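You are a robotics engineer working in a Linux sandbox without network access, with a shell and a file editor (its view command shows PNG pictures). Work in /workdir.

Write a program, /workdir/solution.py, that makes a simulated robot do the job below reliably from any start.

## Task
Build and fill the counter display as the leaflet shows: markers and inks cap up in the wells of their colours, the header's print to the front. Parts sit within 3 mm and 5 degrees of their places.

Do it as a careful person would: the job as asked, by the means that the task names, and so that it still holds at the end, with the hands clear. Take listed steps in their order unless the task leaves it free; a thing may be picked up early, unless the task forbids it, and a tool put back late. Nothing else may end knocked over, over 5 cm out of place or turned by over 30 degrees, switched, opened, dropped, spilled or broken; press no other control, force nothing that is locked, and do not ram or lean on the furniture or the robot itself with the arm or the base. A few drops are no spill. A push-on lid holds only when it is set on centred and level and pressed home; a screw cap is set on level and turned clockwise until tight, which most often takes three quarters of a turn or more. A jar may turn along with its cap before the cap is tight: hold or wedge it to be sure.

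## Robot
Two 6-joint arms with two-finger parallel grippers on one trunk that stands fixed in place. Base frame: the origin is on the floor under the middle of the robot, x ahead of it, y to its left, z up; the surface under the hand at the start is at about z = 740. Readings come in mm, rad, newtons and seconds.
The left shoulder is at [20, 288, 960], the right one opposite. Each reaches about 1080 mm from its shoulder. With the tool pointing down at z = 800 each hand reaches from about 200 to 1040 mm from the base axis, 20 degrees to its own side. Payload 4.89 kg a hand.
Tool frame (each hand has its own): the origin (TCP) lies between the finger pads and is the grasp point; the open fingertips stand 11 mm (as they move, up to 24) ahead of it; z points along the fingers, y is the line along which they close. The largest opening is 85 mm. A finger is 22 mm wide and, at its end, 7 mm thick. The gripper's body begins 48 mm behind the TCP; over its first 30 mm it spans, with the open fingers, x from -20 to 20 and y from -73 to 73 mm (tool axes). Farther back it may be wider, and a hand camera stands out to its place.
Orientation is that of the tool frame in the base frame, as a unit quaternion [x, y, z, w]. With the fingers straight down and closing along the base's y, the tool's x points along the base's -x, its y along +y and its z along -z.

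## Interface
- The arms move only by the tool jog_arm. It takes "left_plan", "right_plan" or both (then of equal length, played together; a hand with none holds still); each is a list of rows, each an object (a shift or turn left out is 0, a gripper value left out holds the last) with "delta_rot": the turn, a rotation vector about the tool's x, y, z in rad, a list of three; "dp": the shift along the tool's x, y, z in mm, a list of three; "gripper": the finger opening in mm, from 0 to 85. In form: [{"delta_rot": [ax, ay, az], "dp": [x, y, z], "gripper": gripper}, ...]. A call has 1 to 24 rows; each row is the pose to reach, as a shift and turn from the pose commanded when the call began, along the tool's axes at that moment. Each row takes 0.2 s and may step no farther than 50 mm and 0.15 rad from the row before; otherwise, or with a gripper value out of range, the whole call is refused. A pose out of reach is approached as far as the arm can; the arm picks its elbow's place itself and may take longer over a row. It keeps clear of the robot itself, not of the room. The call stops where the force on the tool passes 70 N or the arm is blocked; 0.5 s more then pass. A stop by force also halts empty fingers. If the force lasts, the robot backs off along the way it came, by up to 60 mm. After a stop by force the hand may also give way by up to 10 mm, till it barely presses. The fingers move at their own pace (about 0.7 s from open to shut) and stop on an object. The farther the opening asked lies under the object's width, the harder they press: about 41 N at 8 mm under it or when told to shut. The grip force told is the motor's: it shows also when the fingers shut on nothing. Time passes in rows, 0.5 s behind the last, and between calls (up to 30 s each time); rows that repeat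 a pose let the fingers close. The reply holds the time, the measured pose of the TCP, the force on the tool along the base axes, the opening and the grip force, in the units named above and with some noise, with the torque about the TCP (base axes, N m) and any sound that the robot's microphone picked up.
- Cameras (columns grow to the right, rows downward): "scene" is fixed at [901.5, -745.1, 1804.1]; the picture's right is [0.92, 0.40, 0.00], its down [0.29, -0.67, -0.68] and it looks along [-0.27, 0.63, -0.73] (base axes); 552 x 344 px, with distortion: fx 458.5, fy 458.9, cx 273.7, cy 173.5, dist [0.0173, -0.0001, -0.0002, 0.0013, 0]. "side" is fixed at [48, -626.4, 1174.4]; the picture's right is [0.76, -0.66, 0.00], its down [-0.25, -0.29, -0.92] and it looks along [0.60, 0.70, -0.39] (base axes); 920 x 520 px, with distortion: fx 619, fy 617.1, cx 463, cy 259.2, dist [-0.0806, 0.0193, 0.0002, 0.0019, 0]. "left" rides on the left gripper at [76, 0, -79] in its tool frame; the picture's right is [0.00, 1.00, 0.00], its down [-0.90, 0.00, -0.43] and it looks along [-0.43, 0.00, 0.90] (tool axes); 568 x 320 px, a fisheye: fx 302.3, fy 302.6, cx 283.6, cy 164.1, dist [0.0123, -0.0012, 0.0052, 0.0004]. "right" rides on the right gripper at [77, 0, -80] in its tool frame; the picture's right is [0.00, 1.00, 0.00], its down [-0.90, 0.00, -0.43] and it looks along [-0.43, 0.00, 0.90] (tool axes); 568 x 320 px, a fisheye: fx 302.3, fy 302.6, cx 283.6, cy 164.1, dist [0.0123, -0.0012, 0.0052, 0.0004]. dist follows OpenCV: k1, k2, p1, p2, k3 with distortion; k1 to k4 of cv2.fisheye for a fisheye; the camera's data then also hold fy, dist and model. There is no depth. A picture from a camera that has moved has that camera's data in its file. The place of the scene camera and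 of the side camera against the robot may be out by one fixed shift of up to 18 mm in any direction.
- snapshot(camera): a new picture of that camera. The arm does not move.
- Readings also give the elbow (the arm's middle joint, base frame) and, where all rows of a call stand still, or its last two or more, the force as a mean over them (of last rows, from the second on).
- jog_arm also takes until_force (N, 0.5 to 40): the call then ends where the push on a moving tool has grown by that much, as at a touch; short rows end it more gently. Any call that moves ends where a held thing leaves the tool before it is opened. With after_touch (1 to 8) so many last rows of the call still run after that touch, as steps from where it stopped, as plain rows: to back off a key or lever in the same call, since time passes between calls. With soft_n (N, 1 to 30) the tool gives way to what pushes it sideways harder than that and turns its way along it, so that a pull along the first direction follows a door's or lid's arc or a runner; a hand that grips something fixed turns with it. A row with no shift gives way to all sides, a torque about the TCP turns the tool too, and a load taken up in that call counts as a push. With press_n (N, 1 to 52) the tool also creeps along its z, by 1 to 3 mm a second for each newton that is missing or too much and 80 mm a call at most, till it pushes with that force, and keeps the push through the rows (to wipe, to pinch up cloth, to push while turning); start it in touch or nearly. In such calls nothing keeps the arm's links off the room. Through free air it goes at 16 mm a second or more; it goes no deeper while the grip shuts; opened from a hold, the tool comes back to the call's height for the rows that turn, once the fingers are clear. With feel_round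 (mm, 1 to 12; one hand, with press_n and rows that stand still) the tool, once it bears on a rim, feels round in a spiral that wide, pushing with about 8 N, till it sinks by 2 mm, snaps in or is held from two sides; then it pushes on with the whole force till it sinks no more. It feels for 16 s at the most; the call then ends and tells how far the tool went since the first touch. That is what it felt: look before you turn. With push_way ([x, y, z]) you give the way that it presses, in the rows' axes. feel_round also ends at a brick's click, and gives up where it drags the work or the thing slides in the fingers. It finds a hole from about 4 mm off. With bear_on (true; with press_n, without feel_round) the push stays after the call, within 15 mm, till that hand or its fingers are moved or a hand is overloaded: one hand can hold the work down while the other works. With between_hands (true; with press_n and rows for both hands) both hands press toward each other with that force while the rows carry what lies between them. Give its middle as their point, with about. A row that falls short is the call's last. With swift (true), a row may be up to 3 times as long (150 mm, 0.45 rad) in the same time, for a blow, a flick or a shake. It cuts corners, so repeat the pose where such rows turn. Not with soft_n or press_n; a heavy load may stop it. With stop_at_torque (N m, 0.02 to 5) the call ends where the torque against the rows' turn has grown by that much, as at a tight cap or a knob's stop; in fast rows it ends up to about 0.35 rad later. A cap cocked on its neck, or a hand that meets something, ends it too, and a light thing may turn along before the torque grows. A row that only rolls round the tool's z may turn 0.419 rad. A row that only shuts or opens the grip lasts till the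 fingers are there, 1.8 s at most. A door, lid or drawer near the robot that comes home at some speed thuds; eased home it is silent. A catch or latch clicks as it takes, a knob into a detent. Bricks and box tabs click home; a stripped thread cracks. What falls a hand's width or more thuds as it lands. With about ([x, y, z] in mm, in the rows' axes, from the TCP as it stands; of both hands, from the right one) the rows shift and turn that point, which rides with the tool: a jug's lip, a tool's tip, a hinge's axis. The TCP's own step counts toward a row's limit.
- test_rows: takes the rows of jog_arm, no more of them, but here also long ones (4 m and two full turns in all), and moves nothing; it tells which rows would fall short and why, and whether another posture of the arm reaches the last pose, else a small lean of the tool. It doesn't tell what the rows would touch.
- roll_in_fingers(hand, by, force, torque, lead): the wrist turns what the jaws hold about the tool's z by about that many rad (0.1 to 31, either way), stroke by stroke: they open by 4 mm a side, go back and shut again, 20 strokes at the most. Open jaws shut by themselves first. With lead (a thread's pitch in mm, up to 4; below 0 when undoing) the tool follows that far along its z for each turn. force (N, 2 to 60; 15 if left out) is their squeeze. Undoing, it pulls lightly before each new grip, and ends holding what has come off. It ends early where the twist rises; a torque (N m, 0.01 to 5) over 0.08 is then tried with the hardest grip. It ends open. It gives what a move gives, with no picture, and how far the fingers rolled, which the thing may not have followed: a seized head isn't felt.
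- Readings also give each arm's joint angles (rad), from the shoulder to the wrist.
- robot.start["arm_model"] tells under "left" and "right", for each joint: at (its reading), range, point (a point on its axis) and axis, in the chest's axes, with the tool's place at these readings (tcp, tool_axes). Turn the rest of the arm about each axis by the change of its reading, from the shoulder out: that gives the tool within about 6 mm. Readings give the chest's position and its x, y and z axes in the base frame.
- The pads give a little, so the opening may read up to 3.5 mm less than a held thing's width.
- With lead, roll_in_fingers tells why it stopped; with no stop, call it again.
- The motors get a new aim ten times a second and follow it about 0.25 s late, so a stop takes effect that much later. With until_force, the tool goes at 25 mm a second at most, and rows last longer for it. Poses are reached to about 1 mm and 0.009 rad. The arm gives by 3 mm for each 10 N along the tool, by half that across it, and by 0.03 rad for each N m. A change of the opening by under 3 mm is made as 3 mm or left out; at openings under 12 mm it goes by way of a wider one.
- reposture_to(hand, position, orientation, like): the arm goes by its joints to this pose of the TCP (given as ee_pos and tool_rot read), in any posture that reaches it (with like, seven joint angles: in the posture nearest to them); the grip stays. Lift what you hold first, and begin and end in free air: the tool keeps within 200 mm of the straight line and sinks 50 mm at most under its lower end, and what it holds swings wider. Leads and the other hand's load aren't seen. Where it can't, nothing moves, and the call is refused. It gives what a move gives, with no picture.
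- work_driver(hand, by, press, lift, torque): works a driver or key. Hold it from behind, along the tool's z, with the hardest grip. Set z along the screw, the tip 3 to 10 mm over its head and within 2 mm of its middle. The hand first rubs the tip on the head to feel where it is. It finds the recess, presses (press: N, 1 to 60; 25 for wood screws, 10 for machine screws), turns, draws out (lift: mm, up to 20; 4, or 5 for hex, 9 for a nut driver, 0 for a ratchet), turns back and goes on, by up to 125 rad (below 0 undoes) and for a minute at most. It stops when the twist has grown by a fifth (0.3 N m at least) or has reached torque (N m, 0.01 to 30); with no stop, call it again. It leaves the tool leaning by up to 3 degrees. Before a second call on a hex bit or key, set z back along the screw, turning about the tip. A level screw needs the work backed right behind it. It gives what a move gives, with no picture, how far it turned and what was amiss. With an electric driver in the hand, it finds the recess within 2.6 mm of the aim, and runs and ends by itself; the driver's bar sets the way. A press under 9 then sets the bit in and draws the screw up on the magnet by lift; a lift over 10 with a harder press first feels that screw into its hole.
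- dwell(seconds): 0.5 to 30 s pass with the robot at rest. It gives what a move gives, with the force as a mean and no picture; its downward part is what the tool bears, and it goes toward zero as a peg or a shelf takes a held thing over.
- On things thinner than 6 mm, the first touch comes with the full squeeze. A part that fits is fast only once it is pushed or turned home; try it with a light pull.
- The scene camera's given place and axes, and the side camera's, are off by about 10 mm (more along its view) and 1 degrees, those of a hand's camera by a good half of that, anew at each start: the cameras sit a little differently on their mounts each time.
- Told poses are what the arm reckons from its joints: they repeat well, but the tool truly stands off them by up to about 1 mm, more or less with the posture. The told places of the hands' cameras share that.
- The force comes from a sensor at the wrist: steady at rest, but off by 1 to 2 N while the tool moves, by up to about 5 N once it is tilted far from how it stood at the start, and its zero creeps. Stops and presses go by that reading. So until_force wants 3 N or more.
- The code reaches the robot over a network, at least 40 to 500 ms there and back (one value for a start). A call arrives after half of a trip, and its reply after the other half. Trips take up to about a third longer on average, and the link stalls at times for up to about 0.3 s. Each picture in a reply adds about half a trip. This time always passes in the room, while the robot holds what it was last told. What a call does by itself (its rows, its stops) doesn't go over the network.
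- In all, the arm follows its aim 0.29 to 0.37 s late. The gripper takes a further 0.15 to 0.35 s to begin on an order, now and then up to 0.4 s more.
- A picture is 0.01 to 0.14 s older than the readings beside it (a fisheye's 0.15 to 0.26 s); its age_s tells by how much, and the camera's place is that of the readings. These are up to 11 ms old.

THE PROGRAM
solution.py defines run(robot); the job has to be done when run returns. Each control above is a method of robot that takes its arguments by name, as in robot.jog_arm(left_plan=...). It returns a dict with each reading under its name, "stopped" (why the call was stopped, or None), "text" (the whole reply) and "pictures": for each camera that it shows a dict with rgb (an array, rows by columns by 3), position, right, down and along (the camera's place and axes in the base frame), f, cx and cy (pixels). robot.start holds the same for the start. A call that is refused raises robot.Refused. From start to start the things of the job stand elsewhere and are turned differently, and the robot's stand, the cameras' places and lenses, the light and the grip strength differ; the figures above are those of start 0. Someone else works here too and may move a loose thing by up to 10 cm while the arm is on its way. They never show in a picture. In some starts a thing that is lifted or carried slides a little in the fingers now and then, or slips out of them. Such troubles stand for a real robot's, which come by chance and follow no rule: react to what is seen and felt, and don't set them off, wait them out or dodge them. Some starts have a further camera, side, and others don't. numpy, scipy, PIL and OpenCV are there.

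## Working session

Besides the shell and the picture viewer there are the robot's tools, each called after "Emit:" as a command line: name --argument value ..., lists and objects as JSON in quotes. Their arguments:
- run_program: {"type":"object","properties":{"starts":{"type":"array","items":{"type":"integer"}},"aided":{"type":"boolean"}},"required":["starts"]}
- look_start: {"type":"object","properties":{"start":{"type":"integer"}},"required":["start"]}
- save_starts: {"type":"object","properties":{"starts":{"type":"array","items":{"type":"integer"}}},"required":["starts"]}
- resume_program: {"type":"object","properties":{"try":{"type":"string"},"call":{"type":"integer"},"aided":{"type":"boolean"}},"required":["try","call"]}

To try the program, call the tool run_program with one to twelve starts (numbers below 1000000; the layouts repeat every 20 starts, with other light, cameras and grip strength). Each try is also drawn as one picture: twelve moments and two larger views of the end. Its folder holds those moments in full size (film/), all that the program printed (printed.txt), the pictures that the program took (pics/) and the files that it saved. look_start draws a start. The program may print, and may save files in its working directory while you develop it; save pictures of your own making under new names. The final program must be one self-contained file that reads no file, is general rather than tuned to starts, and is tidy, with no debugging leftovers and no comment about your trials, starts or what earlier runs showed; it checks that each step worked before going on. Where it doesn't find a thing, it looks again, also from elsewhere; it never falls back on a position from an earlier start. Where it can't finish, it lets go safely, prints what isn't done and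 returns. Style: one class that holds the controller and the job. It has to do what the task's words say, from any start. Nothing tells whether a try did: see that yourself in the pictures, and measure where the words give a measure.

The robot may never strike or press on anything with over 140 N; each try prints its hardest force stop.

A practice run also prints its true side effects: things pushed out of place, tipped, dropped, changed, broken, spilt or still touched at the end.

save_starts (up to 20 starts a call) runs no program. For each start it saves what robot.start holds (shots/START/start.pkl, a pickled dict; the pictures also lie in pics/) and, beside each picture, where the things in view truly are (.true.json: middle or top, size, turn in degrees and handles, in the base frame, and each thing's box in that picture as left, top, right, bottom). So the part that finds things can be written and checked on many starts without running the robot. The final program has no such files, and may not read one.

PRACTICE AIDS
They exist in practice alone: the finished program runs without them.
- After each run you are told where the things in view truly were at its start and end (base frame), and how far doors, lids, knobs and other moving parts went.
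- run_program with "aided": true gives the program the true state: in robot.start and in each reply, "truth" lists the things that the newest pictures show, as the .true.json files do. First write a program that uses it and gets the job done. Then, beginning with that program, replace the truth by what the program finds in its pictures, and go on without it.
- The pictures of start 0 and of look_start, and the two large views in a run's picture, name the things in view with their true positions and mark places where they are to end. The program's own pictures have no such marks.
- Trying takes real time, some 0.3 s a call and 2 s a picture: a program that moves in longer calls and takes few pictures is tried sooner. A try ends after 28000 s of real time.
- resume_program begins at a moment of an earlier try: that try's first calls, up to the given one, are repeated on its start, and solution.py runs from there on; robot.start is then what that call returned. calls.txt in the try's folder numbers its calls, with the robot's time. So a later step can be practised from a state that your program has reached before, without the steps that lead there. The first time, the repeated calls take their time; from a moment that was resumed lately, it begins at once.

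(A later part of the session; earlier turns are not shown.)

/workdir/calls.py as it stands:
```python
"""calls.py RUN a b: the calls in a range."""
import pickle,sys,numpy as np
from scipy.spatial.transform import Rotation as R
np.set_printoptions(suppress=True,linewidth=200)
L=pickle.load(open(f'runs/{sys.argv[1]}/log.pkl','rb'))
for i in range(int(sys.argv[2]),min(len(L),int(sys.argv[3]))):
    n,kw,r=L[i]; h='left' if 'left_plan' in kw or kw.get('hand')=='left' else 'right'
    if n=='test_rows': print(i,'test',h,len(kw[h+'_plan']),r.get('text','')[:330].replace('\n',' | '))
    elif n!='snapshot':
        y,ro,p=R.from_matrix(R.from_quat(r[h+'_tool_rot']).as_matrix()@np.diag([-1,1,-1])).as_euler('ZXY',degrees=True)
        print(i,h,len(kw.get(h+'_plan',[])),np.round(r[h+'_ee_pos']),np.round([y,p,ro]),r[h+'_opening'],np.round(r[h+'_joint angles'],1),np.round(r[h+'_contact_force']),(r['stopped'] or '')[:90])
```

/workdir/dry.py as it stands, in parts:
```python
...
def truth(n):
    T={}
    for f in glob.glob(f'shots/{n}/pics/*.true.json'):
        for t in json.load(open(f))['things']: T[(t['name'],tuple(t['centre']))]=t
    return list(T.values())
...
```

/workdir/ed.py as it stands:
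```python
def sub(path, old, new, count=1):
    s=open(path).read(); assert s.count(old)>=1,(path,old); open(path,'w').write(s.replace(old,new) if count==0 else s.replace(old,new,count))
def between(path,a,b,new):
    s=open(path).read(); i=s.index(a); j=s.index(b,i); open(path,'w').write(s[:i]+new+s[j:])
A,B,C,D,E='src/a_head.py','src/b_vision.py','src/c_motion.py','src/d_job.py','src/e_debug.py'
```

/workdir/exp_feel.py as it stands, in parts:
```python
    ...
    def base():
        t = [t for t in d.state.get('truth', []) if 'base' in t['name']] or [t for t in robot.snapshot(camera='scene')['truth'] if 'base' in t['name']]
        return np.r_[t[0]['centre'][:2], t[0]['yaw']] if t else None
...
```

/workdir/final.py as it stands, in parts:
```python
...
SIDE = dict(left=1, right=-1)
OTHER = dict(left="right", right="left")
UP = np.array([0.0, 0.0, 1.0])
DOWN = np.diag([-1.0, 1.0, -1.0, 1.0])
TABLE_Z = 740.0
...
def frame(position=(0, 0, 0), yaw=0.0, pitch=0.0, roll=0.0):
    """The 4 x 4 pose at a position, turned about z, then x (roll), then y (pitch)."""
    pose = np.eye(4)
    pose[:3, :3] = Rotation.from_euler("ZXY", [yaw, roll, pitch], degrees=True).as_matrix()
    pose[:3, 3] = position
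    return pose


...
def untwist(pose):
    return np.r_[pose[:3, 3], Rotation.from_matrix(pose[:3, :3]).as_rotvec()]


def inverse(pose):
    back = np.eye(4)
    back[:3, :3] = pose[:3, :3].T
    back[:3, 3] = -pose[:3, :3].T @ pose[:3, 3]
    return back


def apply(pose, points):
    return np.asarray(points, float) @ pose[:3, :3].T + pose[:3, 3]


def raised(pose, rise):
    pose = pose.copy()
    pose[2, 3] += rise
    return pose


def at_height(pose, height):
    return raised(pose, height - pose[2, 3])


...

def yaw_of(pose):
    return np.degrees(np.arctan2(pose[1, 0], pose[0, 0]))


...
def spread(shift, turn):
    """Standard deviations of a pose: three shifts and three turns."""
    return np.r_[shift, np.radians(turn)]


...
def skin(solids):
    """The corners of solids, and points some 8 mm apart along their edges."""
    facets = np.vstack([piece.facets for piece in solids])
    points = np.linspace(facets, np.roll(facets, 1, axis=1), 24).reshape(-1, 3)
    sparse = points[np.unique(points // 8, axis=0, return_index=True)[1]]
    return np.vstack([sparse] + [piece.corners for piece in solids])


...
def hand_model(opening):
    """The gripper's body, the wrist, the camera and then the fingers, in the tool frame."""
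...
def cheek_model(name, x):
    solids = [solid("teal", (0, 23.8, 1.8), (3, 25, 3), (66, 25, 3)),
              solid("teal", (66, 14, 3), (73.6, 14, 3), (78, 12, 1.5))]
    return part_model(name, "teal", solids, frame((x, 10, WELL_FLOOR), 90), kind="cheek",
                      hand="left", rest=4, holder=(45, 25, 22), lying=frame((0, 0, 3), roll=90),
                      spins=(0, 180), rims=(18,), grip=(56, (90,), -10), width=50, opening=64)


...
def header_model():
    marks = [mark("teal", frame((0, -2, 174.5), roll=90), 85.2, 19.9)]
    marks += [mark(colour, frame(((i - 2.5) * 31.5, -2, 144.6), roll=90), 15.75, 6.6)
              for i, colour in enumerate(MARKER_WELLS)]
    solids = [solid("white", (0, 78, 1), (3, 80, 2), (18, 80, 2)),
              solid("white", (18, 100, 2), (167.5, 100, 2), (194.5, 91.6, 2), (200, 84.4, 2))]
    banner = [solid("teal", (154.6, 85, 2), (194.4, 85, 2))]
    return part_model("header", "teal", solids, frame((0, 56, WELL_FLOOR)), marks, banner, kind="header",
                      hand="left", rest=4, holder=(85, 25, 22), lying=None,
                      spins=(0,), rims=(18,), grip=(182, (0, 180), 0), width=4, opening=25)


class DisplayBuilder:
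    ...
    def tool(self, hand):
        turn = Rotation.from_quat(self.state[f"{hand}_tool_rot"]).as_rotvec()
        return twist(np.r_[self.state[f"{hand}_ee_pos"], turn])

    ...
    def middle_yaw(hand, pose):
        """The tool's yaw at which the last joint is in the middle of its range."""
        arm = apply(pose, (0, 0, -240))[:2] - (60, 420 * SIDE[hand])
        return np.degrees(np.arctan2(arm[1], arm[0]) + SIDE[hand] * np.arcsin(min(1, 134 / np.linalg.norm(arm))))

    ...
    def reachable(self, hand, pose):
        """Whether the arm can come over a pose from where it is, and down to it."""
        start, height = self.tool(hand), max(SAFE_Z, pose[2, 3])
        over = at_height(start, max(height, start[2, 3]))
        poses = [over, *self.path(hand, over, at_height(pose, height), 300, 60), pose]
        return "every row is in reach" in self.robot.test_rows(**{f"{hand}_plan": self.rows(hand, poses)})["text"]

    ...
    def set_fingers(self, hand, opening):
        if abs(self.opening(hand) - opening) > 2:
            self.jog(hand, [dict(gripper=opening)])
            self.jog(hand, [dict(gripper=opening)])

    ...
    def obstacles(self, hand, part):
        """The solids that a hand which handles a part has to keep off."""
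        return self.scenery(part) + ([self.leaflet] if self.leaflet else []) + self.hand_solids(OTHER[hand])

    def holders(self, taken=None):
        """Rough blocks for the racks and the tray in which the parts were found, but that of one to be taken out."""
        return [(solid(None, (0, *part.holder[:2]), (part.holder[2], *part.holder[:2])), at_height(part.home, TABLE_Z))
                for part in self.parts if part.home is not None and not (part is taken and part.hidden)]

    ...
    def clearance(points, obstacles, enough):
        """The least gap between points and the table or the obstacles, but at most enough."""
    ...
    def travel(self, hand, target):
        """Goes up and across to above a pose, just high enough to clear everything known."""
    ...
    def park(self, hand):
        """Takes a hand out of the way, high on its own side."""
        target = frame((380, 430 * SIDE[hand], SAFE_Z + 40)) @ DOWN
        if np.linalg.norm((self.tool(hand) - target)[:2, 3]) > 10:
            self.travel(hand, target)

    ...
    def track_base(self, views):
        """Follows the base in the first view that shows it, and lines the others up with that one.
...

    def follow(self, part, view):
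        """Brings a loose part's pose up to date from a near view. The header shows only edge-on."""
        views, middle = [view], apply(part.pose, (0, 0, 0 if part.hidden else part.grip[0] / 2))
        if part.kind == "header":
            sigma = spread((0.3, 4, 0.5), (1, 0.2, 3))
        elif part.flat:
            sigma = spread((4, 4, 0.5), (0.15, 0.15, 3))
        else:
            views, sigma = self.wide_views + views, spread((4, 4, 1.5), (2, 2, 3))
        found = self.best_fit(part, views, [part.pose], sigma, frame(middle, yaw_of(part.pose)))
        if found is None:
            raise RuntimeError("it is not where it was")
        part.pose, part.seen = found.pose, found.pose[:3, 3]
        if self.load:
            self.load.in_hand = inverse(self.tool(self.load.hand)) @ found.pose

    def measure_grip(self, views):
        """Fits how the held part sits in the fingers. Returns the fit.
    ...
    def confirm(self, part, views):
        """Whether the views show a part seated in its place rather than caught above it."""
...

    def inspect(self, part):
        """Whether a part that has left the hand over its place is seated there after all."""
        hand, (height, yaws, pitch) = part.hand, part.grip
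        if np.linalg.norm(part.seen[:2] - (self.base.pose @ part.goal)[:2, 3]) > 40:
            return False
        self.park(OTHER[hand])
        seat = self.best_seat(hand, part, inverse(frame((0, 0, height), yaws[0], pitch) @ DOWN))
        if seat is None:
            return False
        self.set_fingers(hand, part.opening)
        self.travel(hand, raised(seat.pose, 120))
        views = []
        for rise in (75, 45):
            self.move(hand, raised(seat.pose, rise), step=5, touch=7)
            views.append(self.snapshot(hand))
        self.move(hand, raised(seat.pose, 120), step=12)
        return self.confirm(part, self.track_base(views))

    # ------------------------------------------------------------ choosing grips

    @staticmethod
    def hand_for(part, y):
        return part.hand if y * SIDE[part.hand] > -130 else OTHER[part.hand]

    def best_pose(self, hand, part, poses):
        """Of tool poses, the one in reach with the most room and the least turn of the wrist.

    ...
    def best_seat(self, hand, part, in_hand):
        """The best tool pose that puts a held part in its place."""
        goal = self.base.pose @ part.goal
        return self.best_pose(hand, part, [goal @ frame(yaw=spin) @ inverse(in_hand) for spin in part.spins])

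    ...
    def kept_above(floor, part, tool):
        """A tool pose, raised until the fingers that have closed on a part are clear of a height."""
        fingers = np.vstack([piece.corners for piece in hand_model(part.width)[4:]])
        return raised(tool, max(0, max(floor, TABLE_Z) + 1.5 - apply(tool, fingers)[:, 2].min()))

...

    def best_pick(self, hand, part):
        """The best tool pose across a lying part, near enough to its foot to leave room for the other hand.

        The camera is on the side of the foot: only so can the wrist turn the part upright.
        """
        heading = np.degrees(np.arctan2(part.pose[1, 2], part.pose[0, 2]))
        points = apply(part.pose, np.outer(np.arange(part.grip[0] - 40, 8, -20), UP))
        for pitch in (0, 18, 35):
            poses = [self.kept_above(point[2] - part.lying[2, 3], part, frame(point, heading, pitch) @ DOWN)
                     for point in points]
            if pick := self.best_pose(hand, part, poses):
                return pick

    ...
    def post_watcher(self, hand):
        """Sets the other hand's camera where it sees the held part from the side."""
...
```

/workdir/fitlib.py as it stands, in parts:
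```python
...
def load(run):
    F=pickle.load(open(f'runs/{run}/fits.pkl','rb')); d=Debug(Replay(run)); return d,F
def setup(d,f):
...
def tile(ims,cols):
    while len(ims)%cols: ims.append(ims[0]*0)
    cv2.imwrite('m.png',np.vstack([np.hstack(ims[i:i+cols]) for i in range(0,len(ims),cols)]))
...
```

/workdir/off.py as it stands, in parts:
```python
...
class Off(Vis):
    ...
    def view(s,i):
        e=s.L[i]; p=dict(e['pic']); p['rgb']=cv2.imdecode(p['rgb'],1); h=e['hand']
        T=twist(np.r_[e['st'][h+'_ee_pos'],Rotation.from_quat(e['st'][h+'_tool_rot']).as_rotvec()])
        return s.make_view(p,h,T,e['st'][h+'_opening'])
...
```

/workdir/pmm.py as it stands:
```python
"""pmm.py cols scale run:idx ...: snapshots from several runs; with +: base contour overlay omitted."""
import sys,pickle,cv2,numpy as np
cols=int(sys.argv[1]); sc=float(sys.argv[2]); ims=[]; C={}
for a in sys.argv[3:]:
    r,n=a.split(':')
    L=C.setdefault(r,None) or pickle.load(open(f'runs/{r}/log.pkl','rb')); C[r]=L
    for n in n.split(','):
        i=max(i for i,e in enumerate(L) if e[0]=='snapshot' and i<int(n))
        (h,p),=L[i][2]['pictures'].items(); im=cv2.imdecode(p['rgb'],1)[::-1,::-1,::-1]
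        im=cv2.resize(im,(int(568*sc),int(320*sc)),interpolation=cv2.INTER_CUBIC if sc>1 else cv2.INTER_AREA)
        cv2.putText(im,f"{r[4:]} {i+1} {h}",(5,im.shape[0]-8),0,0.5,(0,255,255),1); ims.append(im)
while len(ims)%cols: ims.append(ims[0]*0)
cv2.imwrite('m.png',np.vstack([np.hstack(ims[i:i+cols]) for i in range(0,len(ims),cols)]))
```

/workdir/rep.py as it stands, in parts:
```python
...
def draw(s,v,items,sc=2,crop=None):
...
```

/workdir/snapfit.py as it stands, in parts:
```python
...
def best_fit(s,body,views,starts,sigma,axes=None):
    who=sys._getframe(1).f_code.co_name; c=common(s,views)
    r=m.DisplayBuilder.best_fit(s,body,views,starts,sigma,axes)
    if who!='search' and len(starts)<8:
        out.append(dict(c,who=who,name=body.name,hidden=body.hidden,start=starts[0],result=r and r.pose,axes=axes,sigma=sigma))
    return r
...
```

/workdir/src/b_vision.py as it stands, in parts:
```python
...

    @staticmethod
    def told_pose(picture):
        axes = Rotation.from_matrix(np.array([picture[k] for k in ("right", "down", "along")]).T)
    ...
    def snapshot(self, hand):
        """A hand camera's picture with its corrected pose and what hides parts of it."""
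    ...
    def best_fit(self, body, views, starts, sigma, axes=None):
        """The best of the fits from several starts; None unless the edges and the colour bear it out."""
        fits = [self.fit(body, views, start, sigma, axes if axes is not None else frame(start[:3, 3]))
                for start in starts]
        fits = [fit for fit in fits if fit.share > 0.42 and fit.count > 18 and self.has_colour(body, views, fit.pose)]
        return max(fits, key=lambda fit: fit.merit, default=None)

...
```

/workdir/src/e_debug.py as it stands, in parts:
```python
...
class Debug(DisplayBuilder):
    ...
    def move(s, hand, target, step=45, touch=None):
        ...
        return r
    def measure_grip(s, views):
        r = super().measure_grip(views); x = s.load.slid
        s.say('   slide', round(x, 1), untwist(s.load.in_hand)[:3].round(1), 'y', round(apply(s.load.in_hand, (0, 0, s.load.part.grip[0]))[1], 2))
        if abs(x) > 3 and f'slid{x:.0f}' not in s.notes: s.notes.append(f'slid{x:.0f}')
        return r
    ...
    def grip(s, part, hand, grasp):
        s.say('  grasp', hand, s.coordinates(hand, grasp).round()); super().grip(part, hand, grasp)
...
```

View /workdir/m.png

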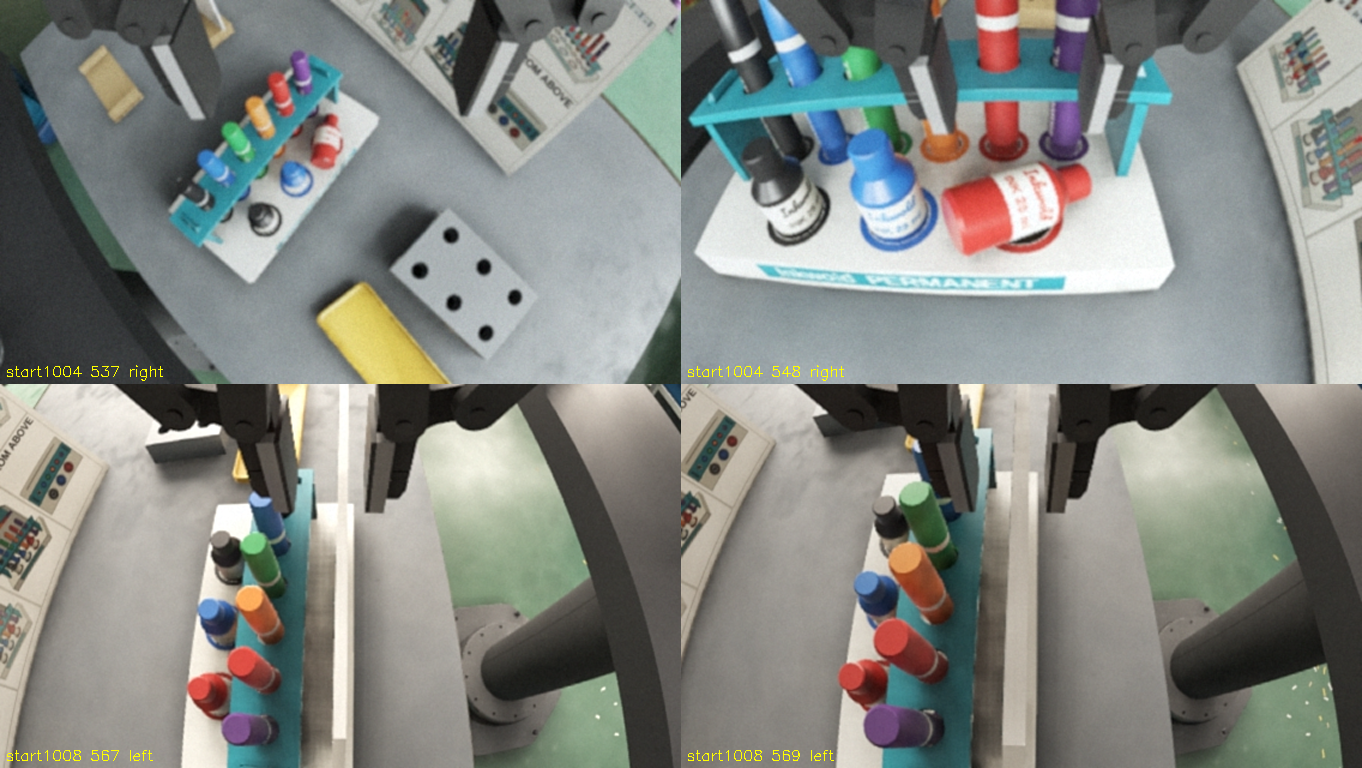

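```bash
cd /workdir && cat > hl.py <<'E'
"""Header releases: sideways force and moment before opening, true offset after."""
import glob,pickle,sys,numpy as np
from scipy.spatial.transform import Rotation as R
np.set_printoptions(suppress=True,precision=2,linewidth=200)
for p in sorted(sum([glob.glob(f'runs/{a}*/log.pkl') for a in sys.argv[1:]],[])):
    L=pickle.load(open(p,'rb')); prev=None; free=None; truth={}
    for i,(n,kw,r) in enumerate(L):
        for t in r.get('truth',[]): truth[t['name']]=t
        if 'left_opening' not in r: continue
        if r['left_opening']<8 and r['left_ee_pos'][2]>950 and not r.get('stopped'): free=r
        if prev and prev['left_opening']<8 and r['left_opening']>12 and free and 'white display base' in truth:
            b=truth['white display base']; yaw=np.radians(b['turn'] if 'turn' in b else b['yaw']); ey=np.array([-np.sin(yaw),np.cos(yaw),0]); ex=np.array([np.cos(yaw),np.sin(yaw),0])
            T=dict(truth)
            for m in L[i:i+6]:
                for t in m[2].get('truth',[]): T[t['name']]=t
            h=T['printed header board']; off=np.array(h['centre'])-T['white display base']['centre']-56*ey
            F=np.array(prev['left_contact_force'])-free['left_contact_force']; M=np.array(prev['left_moment'])-free['left_moment']
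            F2=np.array(prev['left_contact_force'])-L[i+1][2]['left_contact_force']; M2=np.array(prev['left_moment'])-L[i+1][2]['left_moment']
            tcp=np.array(prev['left_ee_pos'])-b['centre']-56*ey; z=R.from_quat(prev['left_tool_rot']).as_matrix()[:,2]
            print(p.split('/')[1],i,f"Fy {F@ey:5.1f} {F2@ey:5.1f} Fz {F[2]:5.1f} Mx {M@ex:6.2f} {M2@ex:6.2f} My {M2@ey:6.2f} tcp y {tcp@ey:5.1f} x {tcp@ex:5.1f} toollean {-57.3*z@ey:5.1f} | off y {off@ey:5.1f} x {off@ex:5.1f} tilt {h['tilt']}")
        prev=r
E
python hl.py 014 018 017
```

```text
014_start100 537 Fy  -1.6  -1.2 Fz   0.9 Mx  -0.22  -0.27 My   0.05 tcp y   2.0 x  -0.3 toollean   0.4 | off y   1.5 x  -0.1 tilt 1
014_start101 592 Fy  -1.7  -1.8 Fz   0.3 Mx  -0.33  -0.33 My  -0.21 tcp y   3.3 x  -2.6 toollean   0.5 | off y   3.0 x  -1.0 tilt 2
014_start101 623 Fy   1.8   1.7 Fz   1.5 Mx   0.21   0.20 My   0.11 tcp y  -3.2 x  -1.2 toollean  -0.5 | off y  -4.0 x  -0.1 tilt 2
014_start101 650 Fy  -2.0  -2.2 Fz   0.5 Mx  -0.36  -0.35 My   0.04 tcp y   3.6 x  -1.2 toollean   0.5 | off y   2.0 x  -1.0 tilt 1
014_start105 538 Fy  -1.7  -1.2 Fz   1.3 Mx  -0.11  -0.20 My   0.02 tcp y   0.2 x   0.6 toollean  -0.2 | off y   1.3 x   0.8 tilt 1
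014_start108 545 Fy  -2.5  -1.9 Fz   1.4 Mx  -0.41  -0.49 My  -0.09 tcp y   1.9 x  -0.2 toollean   0.3 | off y   2.1 x  -0.1 tilt 1
014_start108 573 Fy   2.6   3.0 Fz   0.9 Mx   0.53   0.47 My  -0.04 tcp y  -3.9 x  -0.5 toollean  -0.7 | off y  -2.9 x  -0.7 tilt 2
014_start108 599 Fy  -0.6   0.1 Fz   1.7 Mx   0.01  -0.09 My   0.05 tcp y   0.9 x  -0.1 toollean   0.3 | off y   1.1 x   0.0 tilt 1
014_start110 538 Fy  -2.2  -2.5 Fz   1.9 Mx  -0.35  -0.30 My  -0.01 tcp y   2.5 x   0.2 toollean   0.4 | off y   2.7 x   0.1 tilt 2
014_start110 565 Fy   0.7  -0.5 Fz   1.9 Mx   0.14   0.33 My  -0.09 tcp y  -1.2 x  -3.0 toollean  -0.3 | off y  -0.8 x  -0.6 tilt 1
014_start112 531 Fy  -0.8  -0.6 Fz   1.8 Mx  -0.17  -0.19 My   0.10 tcp y   1.9 x  -0.4 toollean   0.2 | off y   1.4 x  -0.5 tilt 1
014_start114 536 Fy  -1.4  -1.1 Fz   1.2 Mx  -0.15  -0.23 My  -0.03 tcp y   2.5 x  -1.2 toollean   0.2 | off y   1.8 x  -1.3 tilt 1
014_start115 555 Fy  -0.7  -0.4 Fz   1.3 Mx  -0.04  -0.10 My  -0.10 tcp y   0.9 x  -0.7 toollean   0.1 | off y   1.3 x  -0.7 tilt 0
014_start17 539 Fy  -1.6  -1.5 Fz   1.5 Mx  -0.24  -0.24 My  -0.05 tcp y   1.9 x   1.0 toollean   0.4 | off y   1.3 x   0.2 tilt 1
014_start42 525 Fy  -1.5  -1.3 Fz   1.2 Mx  -0.14  -0.16 My  -0.07 tcp y   1.4 x   0.6 toollean   0.0 | off y  -3.8 x   0.5 tilt 2
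014_start42 553 Fy   1.0   1.2 Fz   0.5 Mx   0.19   0.14 My  -0.01 tcp y  -2.0 x   0.3 toollean  -0.4 | off y  -2.4 x   0.3 tilt 1
014_start42 576 Fy  -0.7  -1.1 Fz   1.0 Mx  -0.16  -0.12 My   0.02 tcp y   1.5 x   0.4 toollean   0.2 | off y   1.2 x   0.5 tilt 0
017_start107 1207 Fy  -1.3  -0.9 Fz   0.6 Mx  -0.07  -0.14 My   0.03 tcp y   3.0 x   0.6 toollean   0.6 | off y   3.8 x   0.5 tilt 2
017_start129 1346 Fy  -1.9  -1.8 Fz   1.0 Mx  -0.31  -0.34 My  -0.05 tcp y   2.7 x  -1.0 toollean   0.1 | off y   2.0 x  -0.0 tilt 1
018_start1000 565 Fy  -2.1  -1.1 Fz   1.0 Mx  -0.17  -0.31 My   0.14 tcp y   2.7 x   1.1 toollean  -0.1 | off y   2.1 x   0.2 tilt 1
018_start1001 541 Fy  -0.7  -0.8 Fz   0.8 Mx  -0.12  -0.12 My   0.10 tcp y   1.5 x   1.5 toollean   0.5 | off y   3.0 x   0.0 tilt 2
018_start1001 573 Fy   0.7   1.0 Fz   1.1 Mx   0.07   0.01 My   0.05 tcp y  -2.7 x   1.5 toollean  -0.4 | off y  -2.0 x  -1.1 tilt 1
018_start1002 538 Fy  -0.9  -0.6 Fz   0.7 Mx  -0.13  -0.17 My   0.04 tcp y   1.6 x   0.8 toollean   0.0 | off y   1.2 x   0.5 tilt 1
018_start1003 560 Fy  -0.8  -0.8 Fz   1.4 Mx  -0.07  -0.09 My  -0.02 tcp y   2.7 x  -0.3 toollean   0.6 | off y   1.3 x   0.9 tilt 1
018_start1005 559 Fy  -1.4  -1.3 Fz   1.4 Mx  -0.20  -0.21 My   0.00 tcp y   0.7 x   0.6 toollean   0.0 | off y   0.3 x   0.5 tilt 0
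018_start1006 592 Fy  -2.9  -3.3 Fz   1.5 Mx  -0.32  -0.26 My  -0.16 tcp y   2.3 x  -0.6 toollean   0.2 | off y   3.4 x   0.8 tilt 2
018_start1006 622 Fy   0.2   0.1 Fz   1.1 Mx   0.19   0.20 My  -0.22 tcp y   0.5 x   0.6 toollean   0.1 | off y  -2.7 x   0.4 tilt 2
018_start1006 647 Fy  -1.8  -2.0 Fz   1.1 Mx  -0.24  -0.20 My  -0.16 tcp y   2.9 x   0.4 toollean   0.5 | off y   1.4 x   1.0 tilt 1
018_start1006 670 Fy   0.8   0.7 Fz   0.8 Mx   0.00   0.03 My   0.01 tcp y  -0.6 x   0.1 toollean  -0.2 | off y   3.5 x   1.8 tilt 2
018_start1007 534 Fy  -2.8  -2.4 Fz   1.2 Mx  -0.37  -0.44 My   0.05 tcp y   2.2 x  -0.3 toollean   0.4 | off y   2.2 x  -1.1 tilt 1
018_start1008 550 Fy  -1.8  -1.6 Fz   1.1 Mx  -0.10  -0.13 My   0.32 tcp y   2.6 x   1.2 toollean   0.3 | off y   2.2 x   0.9 tilt 1
018_start1009 547 Fy  -0.0  -0.8 Fz   1.8 Mx  -0.26  -0.14 My  -0.14 tcp y   2.0 x  -0.5 toollean   0.2 | off y   1.7 x  -1.0 tilt 1
018_start1010 542 Fy  -2.1  -2.2 Fz   1.8 Mx  -0.38  -0.36 My  -0.32 tcp y   2.9 x   0.3 toollean   0.1 | off y   2.7 x   0.1 tilt 1
018_start1011 547 Fy  -1.6  -0.9 Fz   1.5 Mx  -0.21  -0.30 My  -0.03 tcp y   2.8 x   1.0 toollean   0.4 | off y   2.1 x   0.1 tilt 1
```

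```bash
cd /workdir && sed -i "s/if who!='search' and len(starts)<8:/if not who.startswith('search') and len(starts)<8:/" snapfit.py && (ls runs | grep ^018_ | xargs -P 2 -n 1 python snapfit.py 2>&1 | grep -v -E "tries|display|header:|ink:|Stopped|Not done") ; python pmm.py 2 1.2 018_start1000:502,505; grep "follow header" runs/018*/trace.txt | awk '{printf "%s %s|", $6,$7} END{print ""}' | fold -w 200
```

```text
018_start1001 167
018_start1000 164
018_start1002 162
018_start1003 162
018_start1005 165
018_start1004 155
018_start1006 180
018_start1007 162
018_start1009 162
018_start1010 165
018_start1011 165
018_start1008 195
0.45 81|0.22 50|0.96 171|0.93 219|0.84 171|0.99 142|1.0 201|1.0 165|0.73 44|0.71 110|0.71 80|0.95 170|1.0 235|1.0 200|0.99 149|1.0 211|1.0 175|0.97 161|1.0 203|0.79 142|1.0 174|0.94 168|0.69 108|0.75 
45|0.73 113|0.81 91|0.93 65|0.63 97|0.62 69|0.69 48|0.8 123|0.6 67|0.97 179|1.0 234|1.0 143|0.97 148|1.0 207|0.99 161|0.97 59|0.82 70|0.0 0|0.91 43|0.9 93|0.0 0|0.95 42|0.74 71|0.0 0|0.92 44|0.98 100|
0.0 0|0.98 43|0.64 54|0.0 0|0.91 43|0.91 92|0.0 0|0.97 154|1.0 204|1.0 170|1.0 128|1.0 141|1.0 120|1.0 165|0.89 165|0.83 146|
```

View /workdir/m.png

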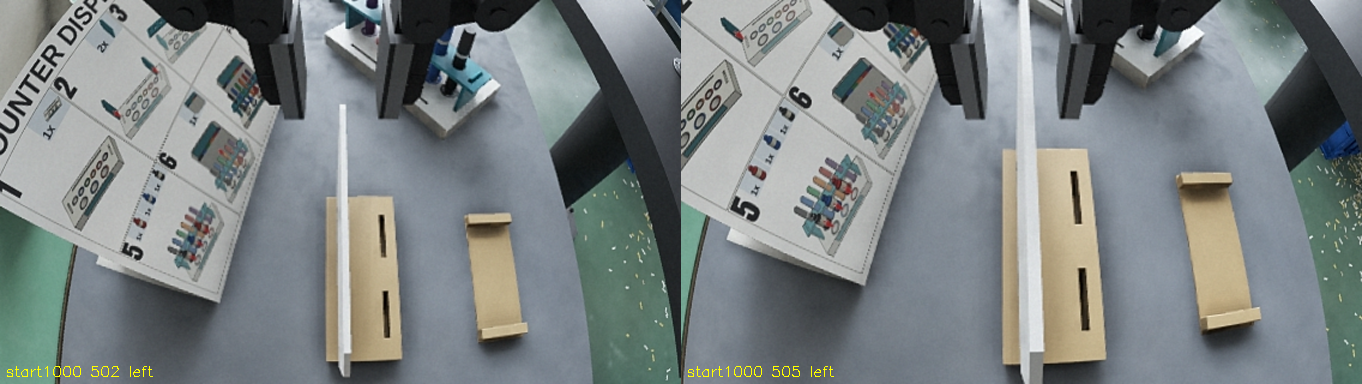

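```bash
cd /workdir && python - <<'E'
from fitlib import *
d,F=load('018_start1000'); ims=[]
for n in (502,505):
    f=[f for f in F if f['n']==n and f['name']=='header'][0]; p,V=setup(d,f)
    for k in ('start','result'):
        if f[k] is not None: ims.append(draw(d,V[-1],[(p,f[k])],2,(224,0,344,320))); print(n,k,untwist(f[k]),yaw_of(f[k]))
d,F=load('018_start1008')
for n in (567,569):
    f=[f for f in F if f['n']==n and f['name']=='header'][0]; p,V=setup(d,f)
    ims.append(draw(d,V[-1],[(p,f['start'])],2,(224,0,344,320)))
tile(ims,5)
E
grep "search header" runs/018_start1000/trace.txt
```

```text
502 start [669.85 350.07 744.35   0.    -0.01  -1.58] -90.32256996765614
502 result [669.25 350.06 744.38   0.    -0.01  -1.59] -91.03715503401733
505 start [669.25 350.06 744.38   0.    -0.01  -1.59] -91.03715503401733
[67 89s]    search header 40 0.88 514 err [1.3 0.4 0.3] tilt 0.4/1
[518 782s]    search header 40 0.71 621 err [1.2 1.  0.6] tilt 0.6/1
```

View /workdir/m.png

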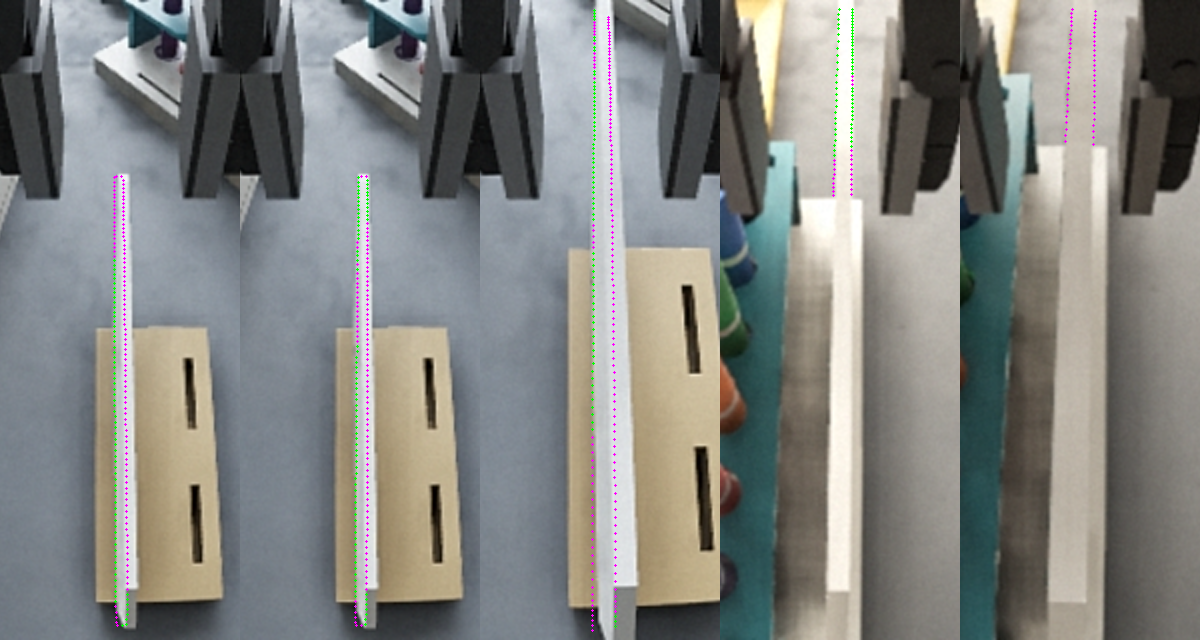

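```bash
cd /workdir && sed -n '/INSTALL black ink/,/INSTALL blue ink/p' runs/017_start129/trace.txt | grep -v "  base" | cut -c1-110 | awk '/search_loose/{k=$1; if($7>b[k]){b[k]=$7; l[k]=$0}; last=k; next} {if(last){print l[last]; last=""}; print}' | tail -32;  sed -n '/INSTALL black marker/,/INSTALL blue marker/p' runs/017_start107/trace.txt | grep -v "  base" | cut -c1-110 | awk '/search_loose/{k=$1; if($7>b[k]){b[k]=$7; l[k]=$0}; last=k; next} {if(last){print l[last]; last=""}; print}' | tail -22; sed -n '/INSTALL second cheek/,$p' runs/017_start122/trace.txt | grep -v "  base" | cut -c1-110 | awk '/search_loose/{k=$1; if($7>b[k]){b[k]=$7; l[k]=$0}; last=k; next} {if(last){print l[last]; last=""}; print}' | tail -34
```

```text
[589 891s]    measure_grip black ink 11 0.9 160 err [-0.3  0.4  0.7] tilt 0.1/0
[589 891s]    slide 0.2 [13.  -0.3 50.2] y -0.33
[592 898s] DROP mid [ 432. -140.  968.]
[595 905s] CLEAR
[730 1726s]    search_loose black ink NONE 0.25 27 True err [-123.7  268.3   12. ] tilt 90.0/90
[730 1726s] CLEAR
[860 2538s]    search_loose black ink NONE 0.17 17 True err [-346.1  327.3   42. ] tilt 0.0/90
[860 2538s] CLEAR
[916 2914s]    search_loose black ink 1 0.66 44 err [3.9 4.2 0.2] tilt 90.0/90
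[917 2914s]   grasp right [583. -91. 765.  12.   0.   0.]
[921 2949s]    follow black ink 1 0.48 34 err [0.7 3.1 0.2] tilt 90.0/90
[929 2968s]    follow black ink 1 0.48 84 err [3.5 2.1 0.2] tilt 90.0/90
[932 2972s]    follow black ink 1 0.51 102 err [4.1 2.1 0.4] tilt 90.0/90
[934 2975s]   push [ 0.1 -0.1  0. ]
[958 2985s] CLEAR
[966 3028s]   notouch [0.6 0.  3.9] [-1.6, 0.2, 9.9] 
[1037 3400s]    search_loose black ink 1 0.61 94 err [-2.   2.2  2.3] tilt 88.9/90
[1039 3431s]   grasp left [ 621.  -88.  766. -159.    0.    0.]
[1043 3439s]    follow black ink 1 0.67 149 err [-1.4 -0.4  1.4] tilt 89.9/90
[1048 3454s]    follow black ink 1 0.67 223 err [-1.1 -1.2 -0.5] tilt 90.5/90
[1054 3461s]    follow black ink 1 0.64 221 err [-1.4 -1.2 -1. ] tilt 90.4/90
[1056 3464s]   push [-0.2  0.1  0.8]
[1060 3471s] CLEAR
[1142 3874s]    search_loose black ink 1 0.73 127 err [-2.8 -0.1  0.1] tilt 90.0/90
[1144 3904s]   grasp right [509. -89. 765.  10.   0.   0.]
[1148 3910s]    follow black ink 1 0.73 51 err [-1.2  1.6  0.1] tilt 90.0/90
[1153 3924s]    follow black ink 1 0.77 134 err [0.7 0.5 0.2] tilt 90.1/90
[1156 3928s]    follow black ink 1 0.69 137 err [1.  0.6 0.5] tilt 90.1/90
[1158 3931s]   push [ 0.4 -0.8 -0.3]
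[1183 3941s] CLEAR
[1193 3986s]   notouch [ 0.1 -0.4  3.2] [-1.2, -0.4, 9.3] 
[1201 3997s] INSTALL blue ink
[350 572s]    slide -0.0 [  0.2   0.7 116.3] y 0.49
[353 576s] DROP mid [ 636. -250. 1034.]
[356 583s] CLEAR
[369 595s]    search_loose black marker 1 0.51 88 err [-21.8 -20.7  24.3] tilt 90.0/90
[370 595s]   grasp right [ 678. -205.  789.   76.    0.    0.]
[374 628s]    follow black marker NONE 0.39 38 True err [-21.8 -20.7  24.3] tilt 90.0/90
[374 628s] CLEAR
[384 639s]    search_loose black marker 20 0.54 97 err [-18.9  -8.9  28.2] tilt 93.1/90
[385 639s]   grasp right [ 683. -193.  792.   74.   18.    0.]
[389 666s]    follow black marker NONE 0.4 109 True err [-17.3  -7.9  25.6] tilt 93.5/90
[389 666s] CLEAR
[399 677s]    search_loose black marker 1 0.54 92 err [-20.4 -19.2  25.9] tilt 88.5/90
[400 677s]   grasp right [ 680. -204.  791.   77.    0.    0.]
[404 710s]    follow black marker NONE 0.38 102 True err [-20.4 -19.2  25.9] tilt 88.5/90
[404 710s] CLEAR
[414 721s]    search_loose black marker 1 0.53 96 err [-16.6  -1.4  27.6] tilt 90.8/90
[415 721s]   grasp right [ 679. -203.  792. -104.    0.    0.]
[419 754s]    follow black marker NONE 0.36 103 True err [-16.6  -1.4  27.6] tilt 90.8/90
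[419 754s] CLEAR
[429 765s]    search_loose black marker 1 0.51 98 err [14.4 53.9 -6.5] tilt 92.0/90
[430 794s] CLEAR
[430 794s] INSTALL blue marker
[141 223s] DROP mid [518.  87. 946.]
[144 230s] CLEAR
[157 246s]    search_loose second cheek 20 0.94 97 err [-1.7 -0.4 -0.5] tilt 88.0/90
[158 246s]   grasp left [ 607.  384.  762. -140.    0.    0.]
[162 268s]    follow second cheek 1 0.83 142 err [-2.  -0.8  0.2] tilt 87.4/90
[166 283s]    follow second cheek 1 0.8 213 err [-2.  -1.6  0. ] tilt 88.2/90
[171 291s]   touch [0.9 1.6 8.2] [0.2, 0.7, 0.1] 
[171 291s] CLEAR
[184 311s]    search_loose second cheek 20 0.86 114 err [ 0.6 -2.4 -3.9] tilt 92.5/90
[185 311s]   grasp left [ 609.  383.  765. -140.   18.    0.]
[189 333s]    follow second cheek 1 0.75 150 err [-0.4 -2.2 -2.2] tilt 90.6/90
[194 349s]    follow second cheek 1 0.7 208 err [-0.7 -0.9 -0.4] tilt 90.2/90
[200 357s]    follow second cheek 1 0.76 202 err [-0.9 -1.5  0.3] tilt 89.6/90
[202 360s]   push [-0.7 -1.4 -1.2]
[215 375s] CLEAR
[224 416s]   notouch [-0.3  0.3  4.1] [-0.6, 0.9, 9.0] 
[243 442s]    search_loose second cheek 1 0.85 115 err [ 0.2 -1.5 -0.9] tilt 87.6/90
[244 442s]   grasp left [ 609.  382.  762. -141.    0.    0.]
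[248 473s]    follow second cheek 1 0.72 147 err [ 0.1 -1.  -0.5] tilt 86.8/90
[253 488s]    follow second cheek 1 0.7 209 err [-1.6 -1.5  0.6] tilt 87.4/90
[256 494s]   touch [ 0.4  0.2 15.8] [0.8, 1.1, 0.4] 
[256 494s] CLEAR
[269 514s]    search_loose second cheek 1 0.87 117 err [ 0.3 -1.2  0. ] tilt 86.2/90
[270 514s]   grasp left [ 609.  382.  762. -141.    0.    0.]
[274 540s]    follow second cheek 1 0.83 170 err [ 0.2 -0.6  0.5] tilt 86.2/90
[281 558s]    follow second cheek 1 0.69 207 err [-1.4 -1.4  1.3] tilt 86.8/90
[283 563s]   touch [ 0.6  1.  10.6] [-0.2, 1.4, 1.0] 
[283 563s] CLEAR
[296 583s]    search_loose second cheek 20 0.84 112 err [ 0.4 -1.2 -0.3] tilt 87.8/90
[297 583s]   grasp left [ 609.  382.  762. -141.    0.    0.]
[301 611s]    follow second cheek 1 0.78 160 err [ 0.  -0.7  1. ] tilt 86.6/90
[305 626s]    follow second cheek 1 0.73 218 err [-0.8 -1.1  1.6] tilt 87.3/90
[307 630s]   touch [ 0.5 -0.3 16.2] [0.5, 2.2, 0.9] 
[307 630s] CLEAR
```

```bash
cd /workdir && python pmm.py 3 0.9 017_start129:605,609,932,958 017_start107:369,374 017_start122:166,215 017_start133:150; python calls.py 017_start129 932 958 | cut -c1-230 | head -12
```

```text
932 right 1 [584. -95. 764.] [16. -0.  0.] 29.4 [0.3 0.6 0.  1.8 2.4 1.6 0.1] [ 2.  2. -1.] 
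933 right 1 [584. -95. 764.] [16. -0.  0.] 29.4 [0.3 0.6 0.  1.8 2.4 1.6 0.1] [ 2.  2. -0.] 
934 right 10 [584. -95. 804.] [16. -0.  0.] 29.4 [0.3 0.6 0.  1.8 2.4 1.6 0.1] [ 2.  1. -1.] 
935 test right 4 every row is in reach
936 right 10 [ 584.  -94. 1071.] [16. -0.  0.] 29.4 [0.3 0.3 0.  1.4 1.7 1.6 0.1] [ 2.  2. -1.] 
937 right 15 [ 490.   70. 1070.] [ 35. -90.   0.] 29.4 [0.7 0.6 0.  2.1 4.2 1.6 0. ] [ 1. -6.  1.] 
938 right 2 [ 490.   70. 1070.] [ 35. -90.  -0.] 29.4 [ 0.7  0.6  0.   2.1  4.3  1.6 -0. ] [ 0. -5.  0.] 
939 test left 4 every row is in reach
940 test left 6 left hand would fall short: row 6 (row 6: the arm would meet the other arm; short by 107.0 mm and 0.0 rad; no clear posture reaches the last pose from here; it does with the tool turned by [-0.105, 0.227, 0.052] ra
941 test left 6 left hand would fall short: row 6 (row 6: the arm would meet the other arm; short by 106.0 mm and 0.0 rad; no clear posture reaches the last pose from here)
942 test left 6 left hand would fall short: row 6 (row 6: the arm would meet the other arm; short by 109.0 mm and 0.0 rad; no clear posture reaches the last pose from here; it does with the tool turned by [-0.122, 0.227, 0.052] ra
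943 test left 4 every row is in reach
```

View /workdir/m.png

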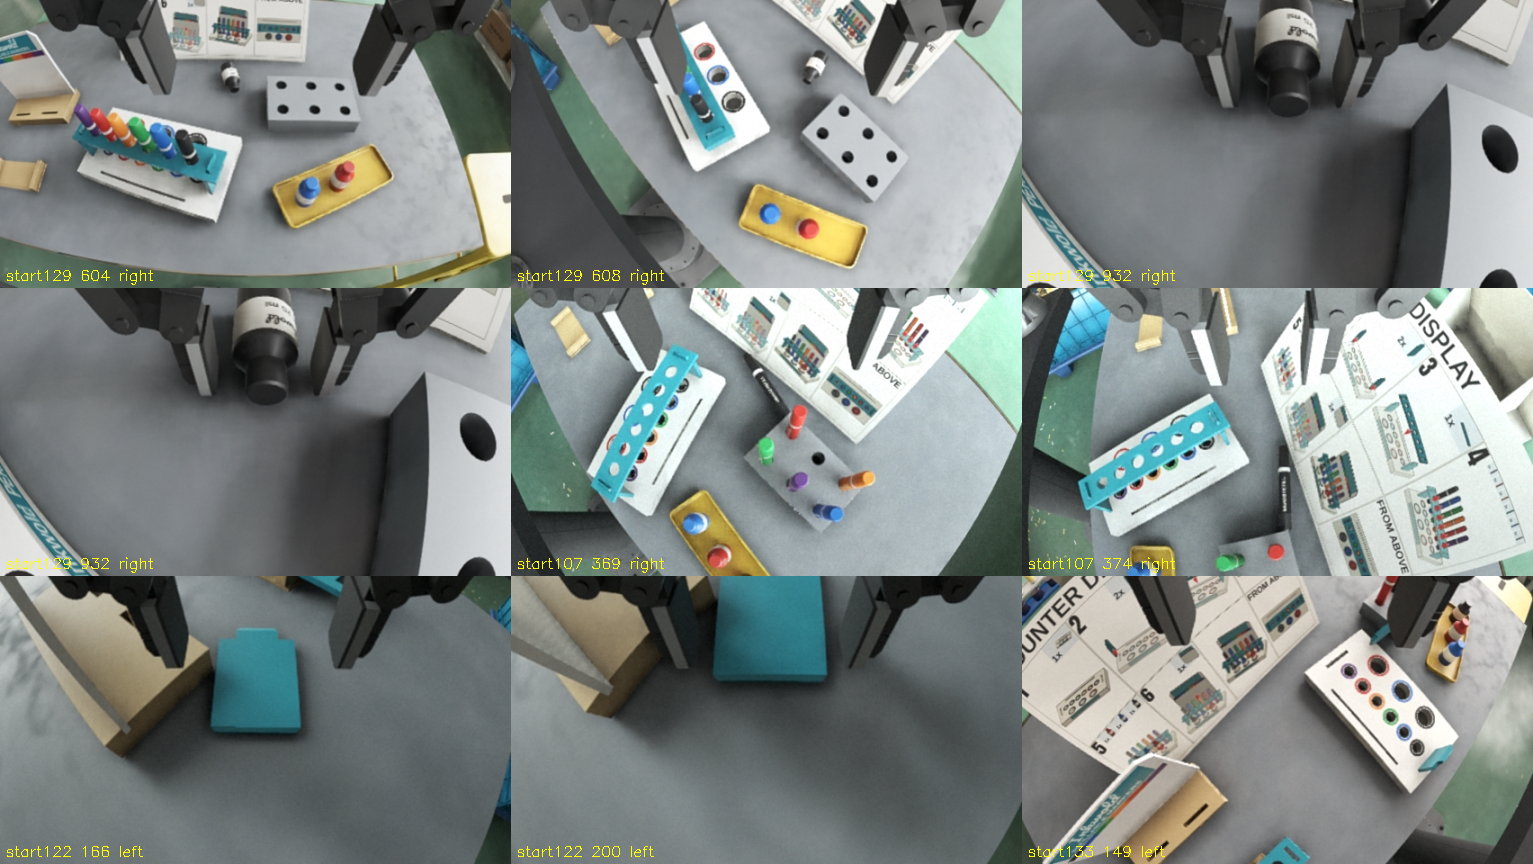

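```bash
cd /workdir && python - <<'E'
from ed import *
sub(A,'''def yaw_of(pose):
    return np.degrees(np.arctan2(pose[1, 0], pose[0, 0]))
''','''def yaw_of(pose, axis=0):
    """The direction of one of a pose's axes, as seen from above."""
    return np.degrees(np.arctan2(pose[1, axis], pose[0, axis]))
''')
sub(A,'lying=frame((0, 0, 3), roll=90)','lying=frame((0, 0, 3), 90, roll=90)')
sub(A,'width=4, opening=25','width=4, opening=34')

# ---- follow
between(D,'    def follow(','    def measure_grip','''    def follow(self, part, view):
        """Brings a loose part's pose up to date from a near view."""
        views, starts, middle = [view], [part.pose], apply(part.pose, (0, 0, 0 if part.hidden else part.grip[0] / 2))
        if part.kind == "header":
            # It shows only edge-on, and it may lean either way.
            sigma = spread((0.3, 4, 0.5), (1, 0.2, 3))
            starts = [part.pose @ frame((0, y, 0), roll=lean) for y, lean in product((0, -2, 2), (0, -1.2, 1.2))]
        elif part.flat:
            sigma = spread((4, 4, 0.5), (0.15, 0.15, 3))
        else:
            views, sigma = self.wide_views + views, spread((4, 4, 1.5), (2, 2, 3))
        found = self.best_fit(part, views, starts, sigma, frame(middle, yaw_of(part.pose)))
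        if found is None:
            raise RuntimeError("it is not where it was")
        part.pose, part.seen = found.pose, found.pose[:3, 3]

''')
between(D,'    def inspect(','    # ------------------------------------------------------------ choosing grips','''    def check(self, part, cameras):
        """Draws the first of the hands up off a part, and confirms its seat in views from before and after."""
        hand, part.placed = cameras[0], False
        views = [self.snapshot(hand)]
        self.move(hand, raised(self.tool(hand), 55), step=12)
        views += [self.snapshot(camera) for camera in cameras]
        return self.confirm(part, self.track_base(views) or views)

    def inspect(self, part):
        """Whether a part that has left the hand over its place is seated there after all."""
        hand, (height, yaws, pitch) = part.hand, part.grip
        if np.linalg.norm(part.seen[:2] - (self.base.pose @ part.goal)[:2, 3]) > 40:
            return False
        self.park(OTHER[hand])
        seat = self.best_seat(hand, part, inverse(frame((0, 0, height), yaws[0], pitch) @ DOWN))
        if seat is None:
            return False
        self.set_fingers(hand, part.opening)
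        self.travel(hand, raised(seat.pose, 120))
        self.move(hand, raised(seat.pose, 45), step=5, touch=7)
        return self.check(part, [hand] + self.post_watcher(hand, part))

''')
between(D,'    def best_pick(','    @staticmethod\n    def in_hand','''    def has_room(self, hand, part, poses, margin):
        """Whether the hand and the end of its forearm keep a margin off all other things in these poses."""
        body = skin(hand_model(part.opening))[::2]
        forearm = [(x, y * SIDE[hand], -65) for x, y in product((-160, -100, -40), range(-50, 190, 25))]
        points = np.vstack([np.vstack([apply(pose, body),
                                       apply(frame(apply(pose, (0, 0, -242)), self.middle_yaw(hand, pose)), forearm)])
                            for pose in poses])
        return points[:, 2].min() > TABLE_Z and self.clearance(
            points[points[:, 2] > TABLE_Z + margin], self.obstacles(hand, part) + self.holders(), margin) >= margin

    def slants(self, part, lying):
        """The tool poses that take a part lying on the table at a slant, and that then stand it on its foot."""
        heading, spot = yaw_of(lying, 2), apply(lying, (0, 0, 0.58 * part.skin[:, 2].max()))
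        pick = self.kept_above(TABLE_Z, part, frame(spot, heading, 45) @ DOWN)
        return [pick, frame((*spot[:2], TABLE_Z), heading, -90) @ inverse(frame(lying[:3, 3], heading)) @ pick]

    def plan_stand_up(self, hand, part):
        """The first and last tool pose that stand a part up. It has to lie in the open, across the arm."""
        if part.lying is None or not part.flat or part.pose[2, 2] > 0.5 or part.pose[2, 3] > TABLE_Z + 20:
            return None
        pick, end = self.slants(part, part.pose)
        across = abs(np.sin(np.radians(yaw_of(part.pose, 2) - self.middle_yaw(hand, part.pose @ DOWN)))) > 0.75
        if across and self.has_room(hand, part, (pick, end), 8) and all(self.reachable(hand, p) for p in (pick, end)):
            return Record(pose=pick, end=end)

    def plan_lay_out(self, hand, part):
        """The first and last tool pose that move a part, however it lies or leans, into the open."""
        axis = 0 if part.kind == "bridge" else 2
        heading, along, points = yaw_of(part.pose, axis), part.skin[:, axis], apply(part.pose, part.skin)
        for pitches in ((0,), (-18, 18), (-35, 35)):
            poses = [self.kept_above(points[abs(along - place) < 12, 2].min() + rise, part,
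                                     frame(apply(part.pose, place * np.eye(3)[axis]), heading + turn, pitch) @ DOWN)
                     for rise, place, turn, pitch in product((0, 4), self.grip_places(along), (0, 180), pitches)]
            if pick := self.best_pose(hand, part, poses):
                break
        else:
            return None
        middle = np.r_[points.mean(0)[:2], points[:, 2].min()]
        homes = np.array([other.home[:2, 3] for other in self.parts if other.home is not None])
        spots = product(*map(np.arange, homes.min(0) - (20, 160), homes.max(0) + (20, 160), (30, 30)))
        spots = sorted(spots, key=lambda spot: np.linalg.norm(middle[:2] - spot))
        for margin, spot, turn in product((35, 18), spots, (90, -90)):
            place = frame((*spot, TABLE_Z))
            shift = place @ frame(yaw=self.middle_yaw(hand, place @ DOWN) + turn) @ inverse(frame(middle, heading))
            if self.clearance(apply(shift, points) + margin * UP, self.holders(), margin) < margin - 1:
                continue
            poses = [shift @ pick.pose]
            if part.lying is not None:
                poses += self.slants(part, at_height(shift @ frame(part.pose[:3, 3], heading), TABLE_Z) @ part.lying)
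            if self.has_room(hand, part, poses, margin) and all(self.reachable(hand, pose) for pose in poses):
                return Record(pose=pick.pose, end=poses[0])

    def choose(self, part, planner):
        """The plan of the first hand for which a planner has one, or None."""
        first = self.hand_for(part, part.pose[1, 3])
        for hand in (first, OTHER[first]):
            self.park(OTHER[hand])
            if plan := planner(hand, part):
                return Record(hand=hand, **vars(plan))

''')
E
```

```text
(no output)
```

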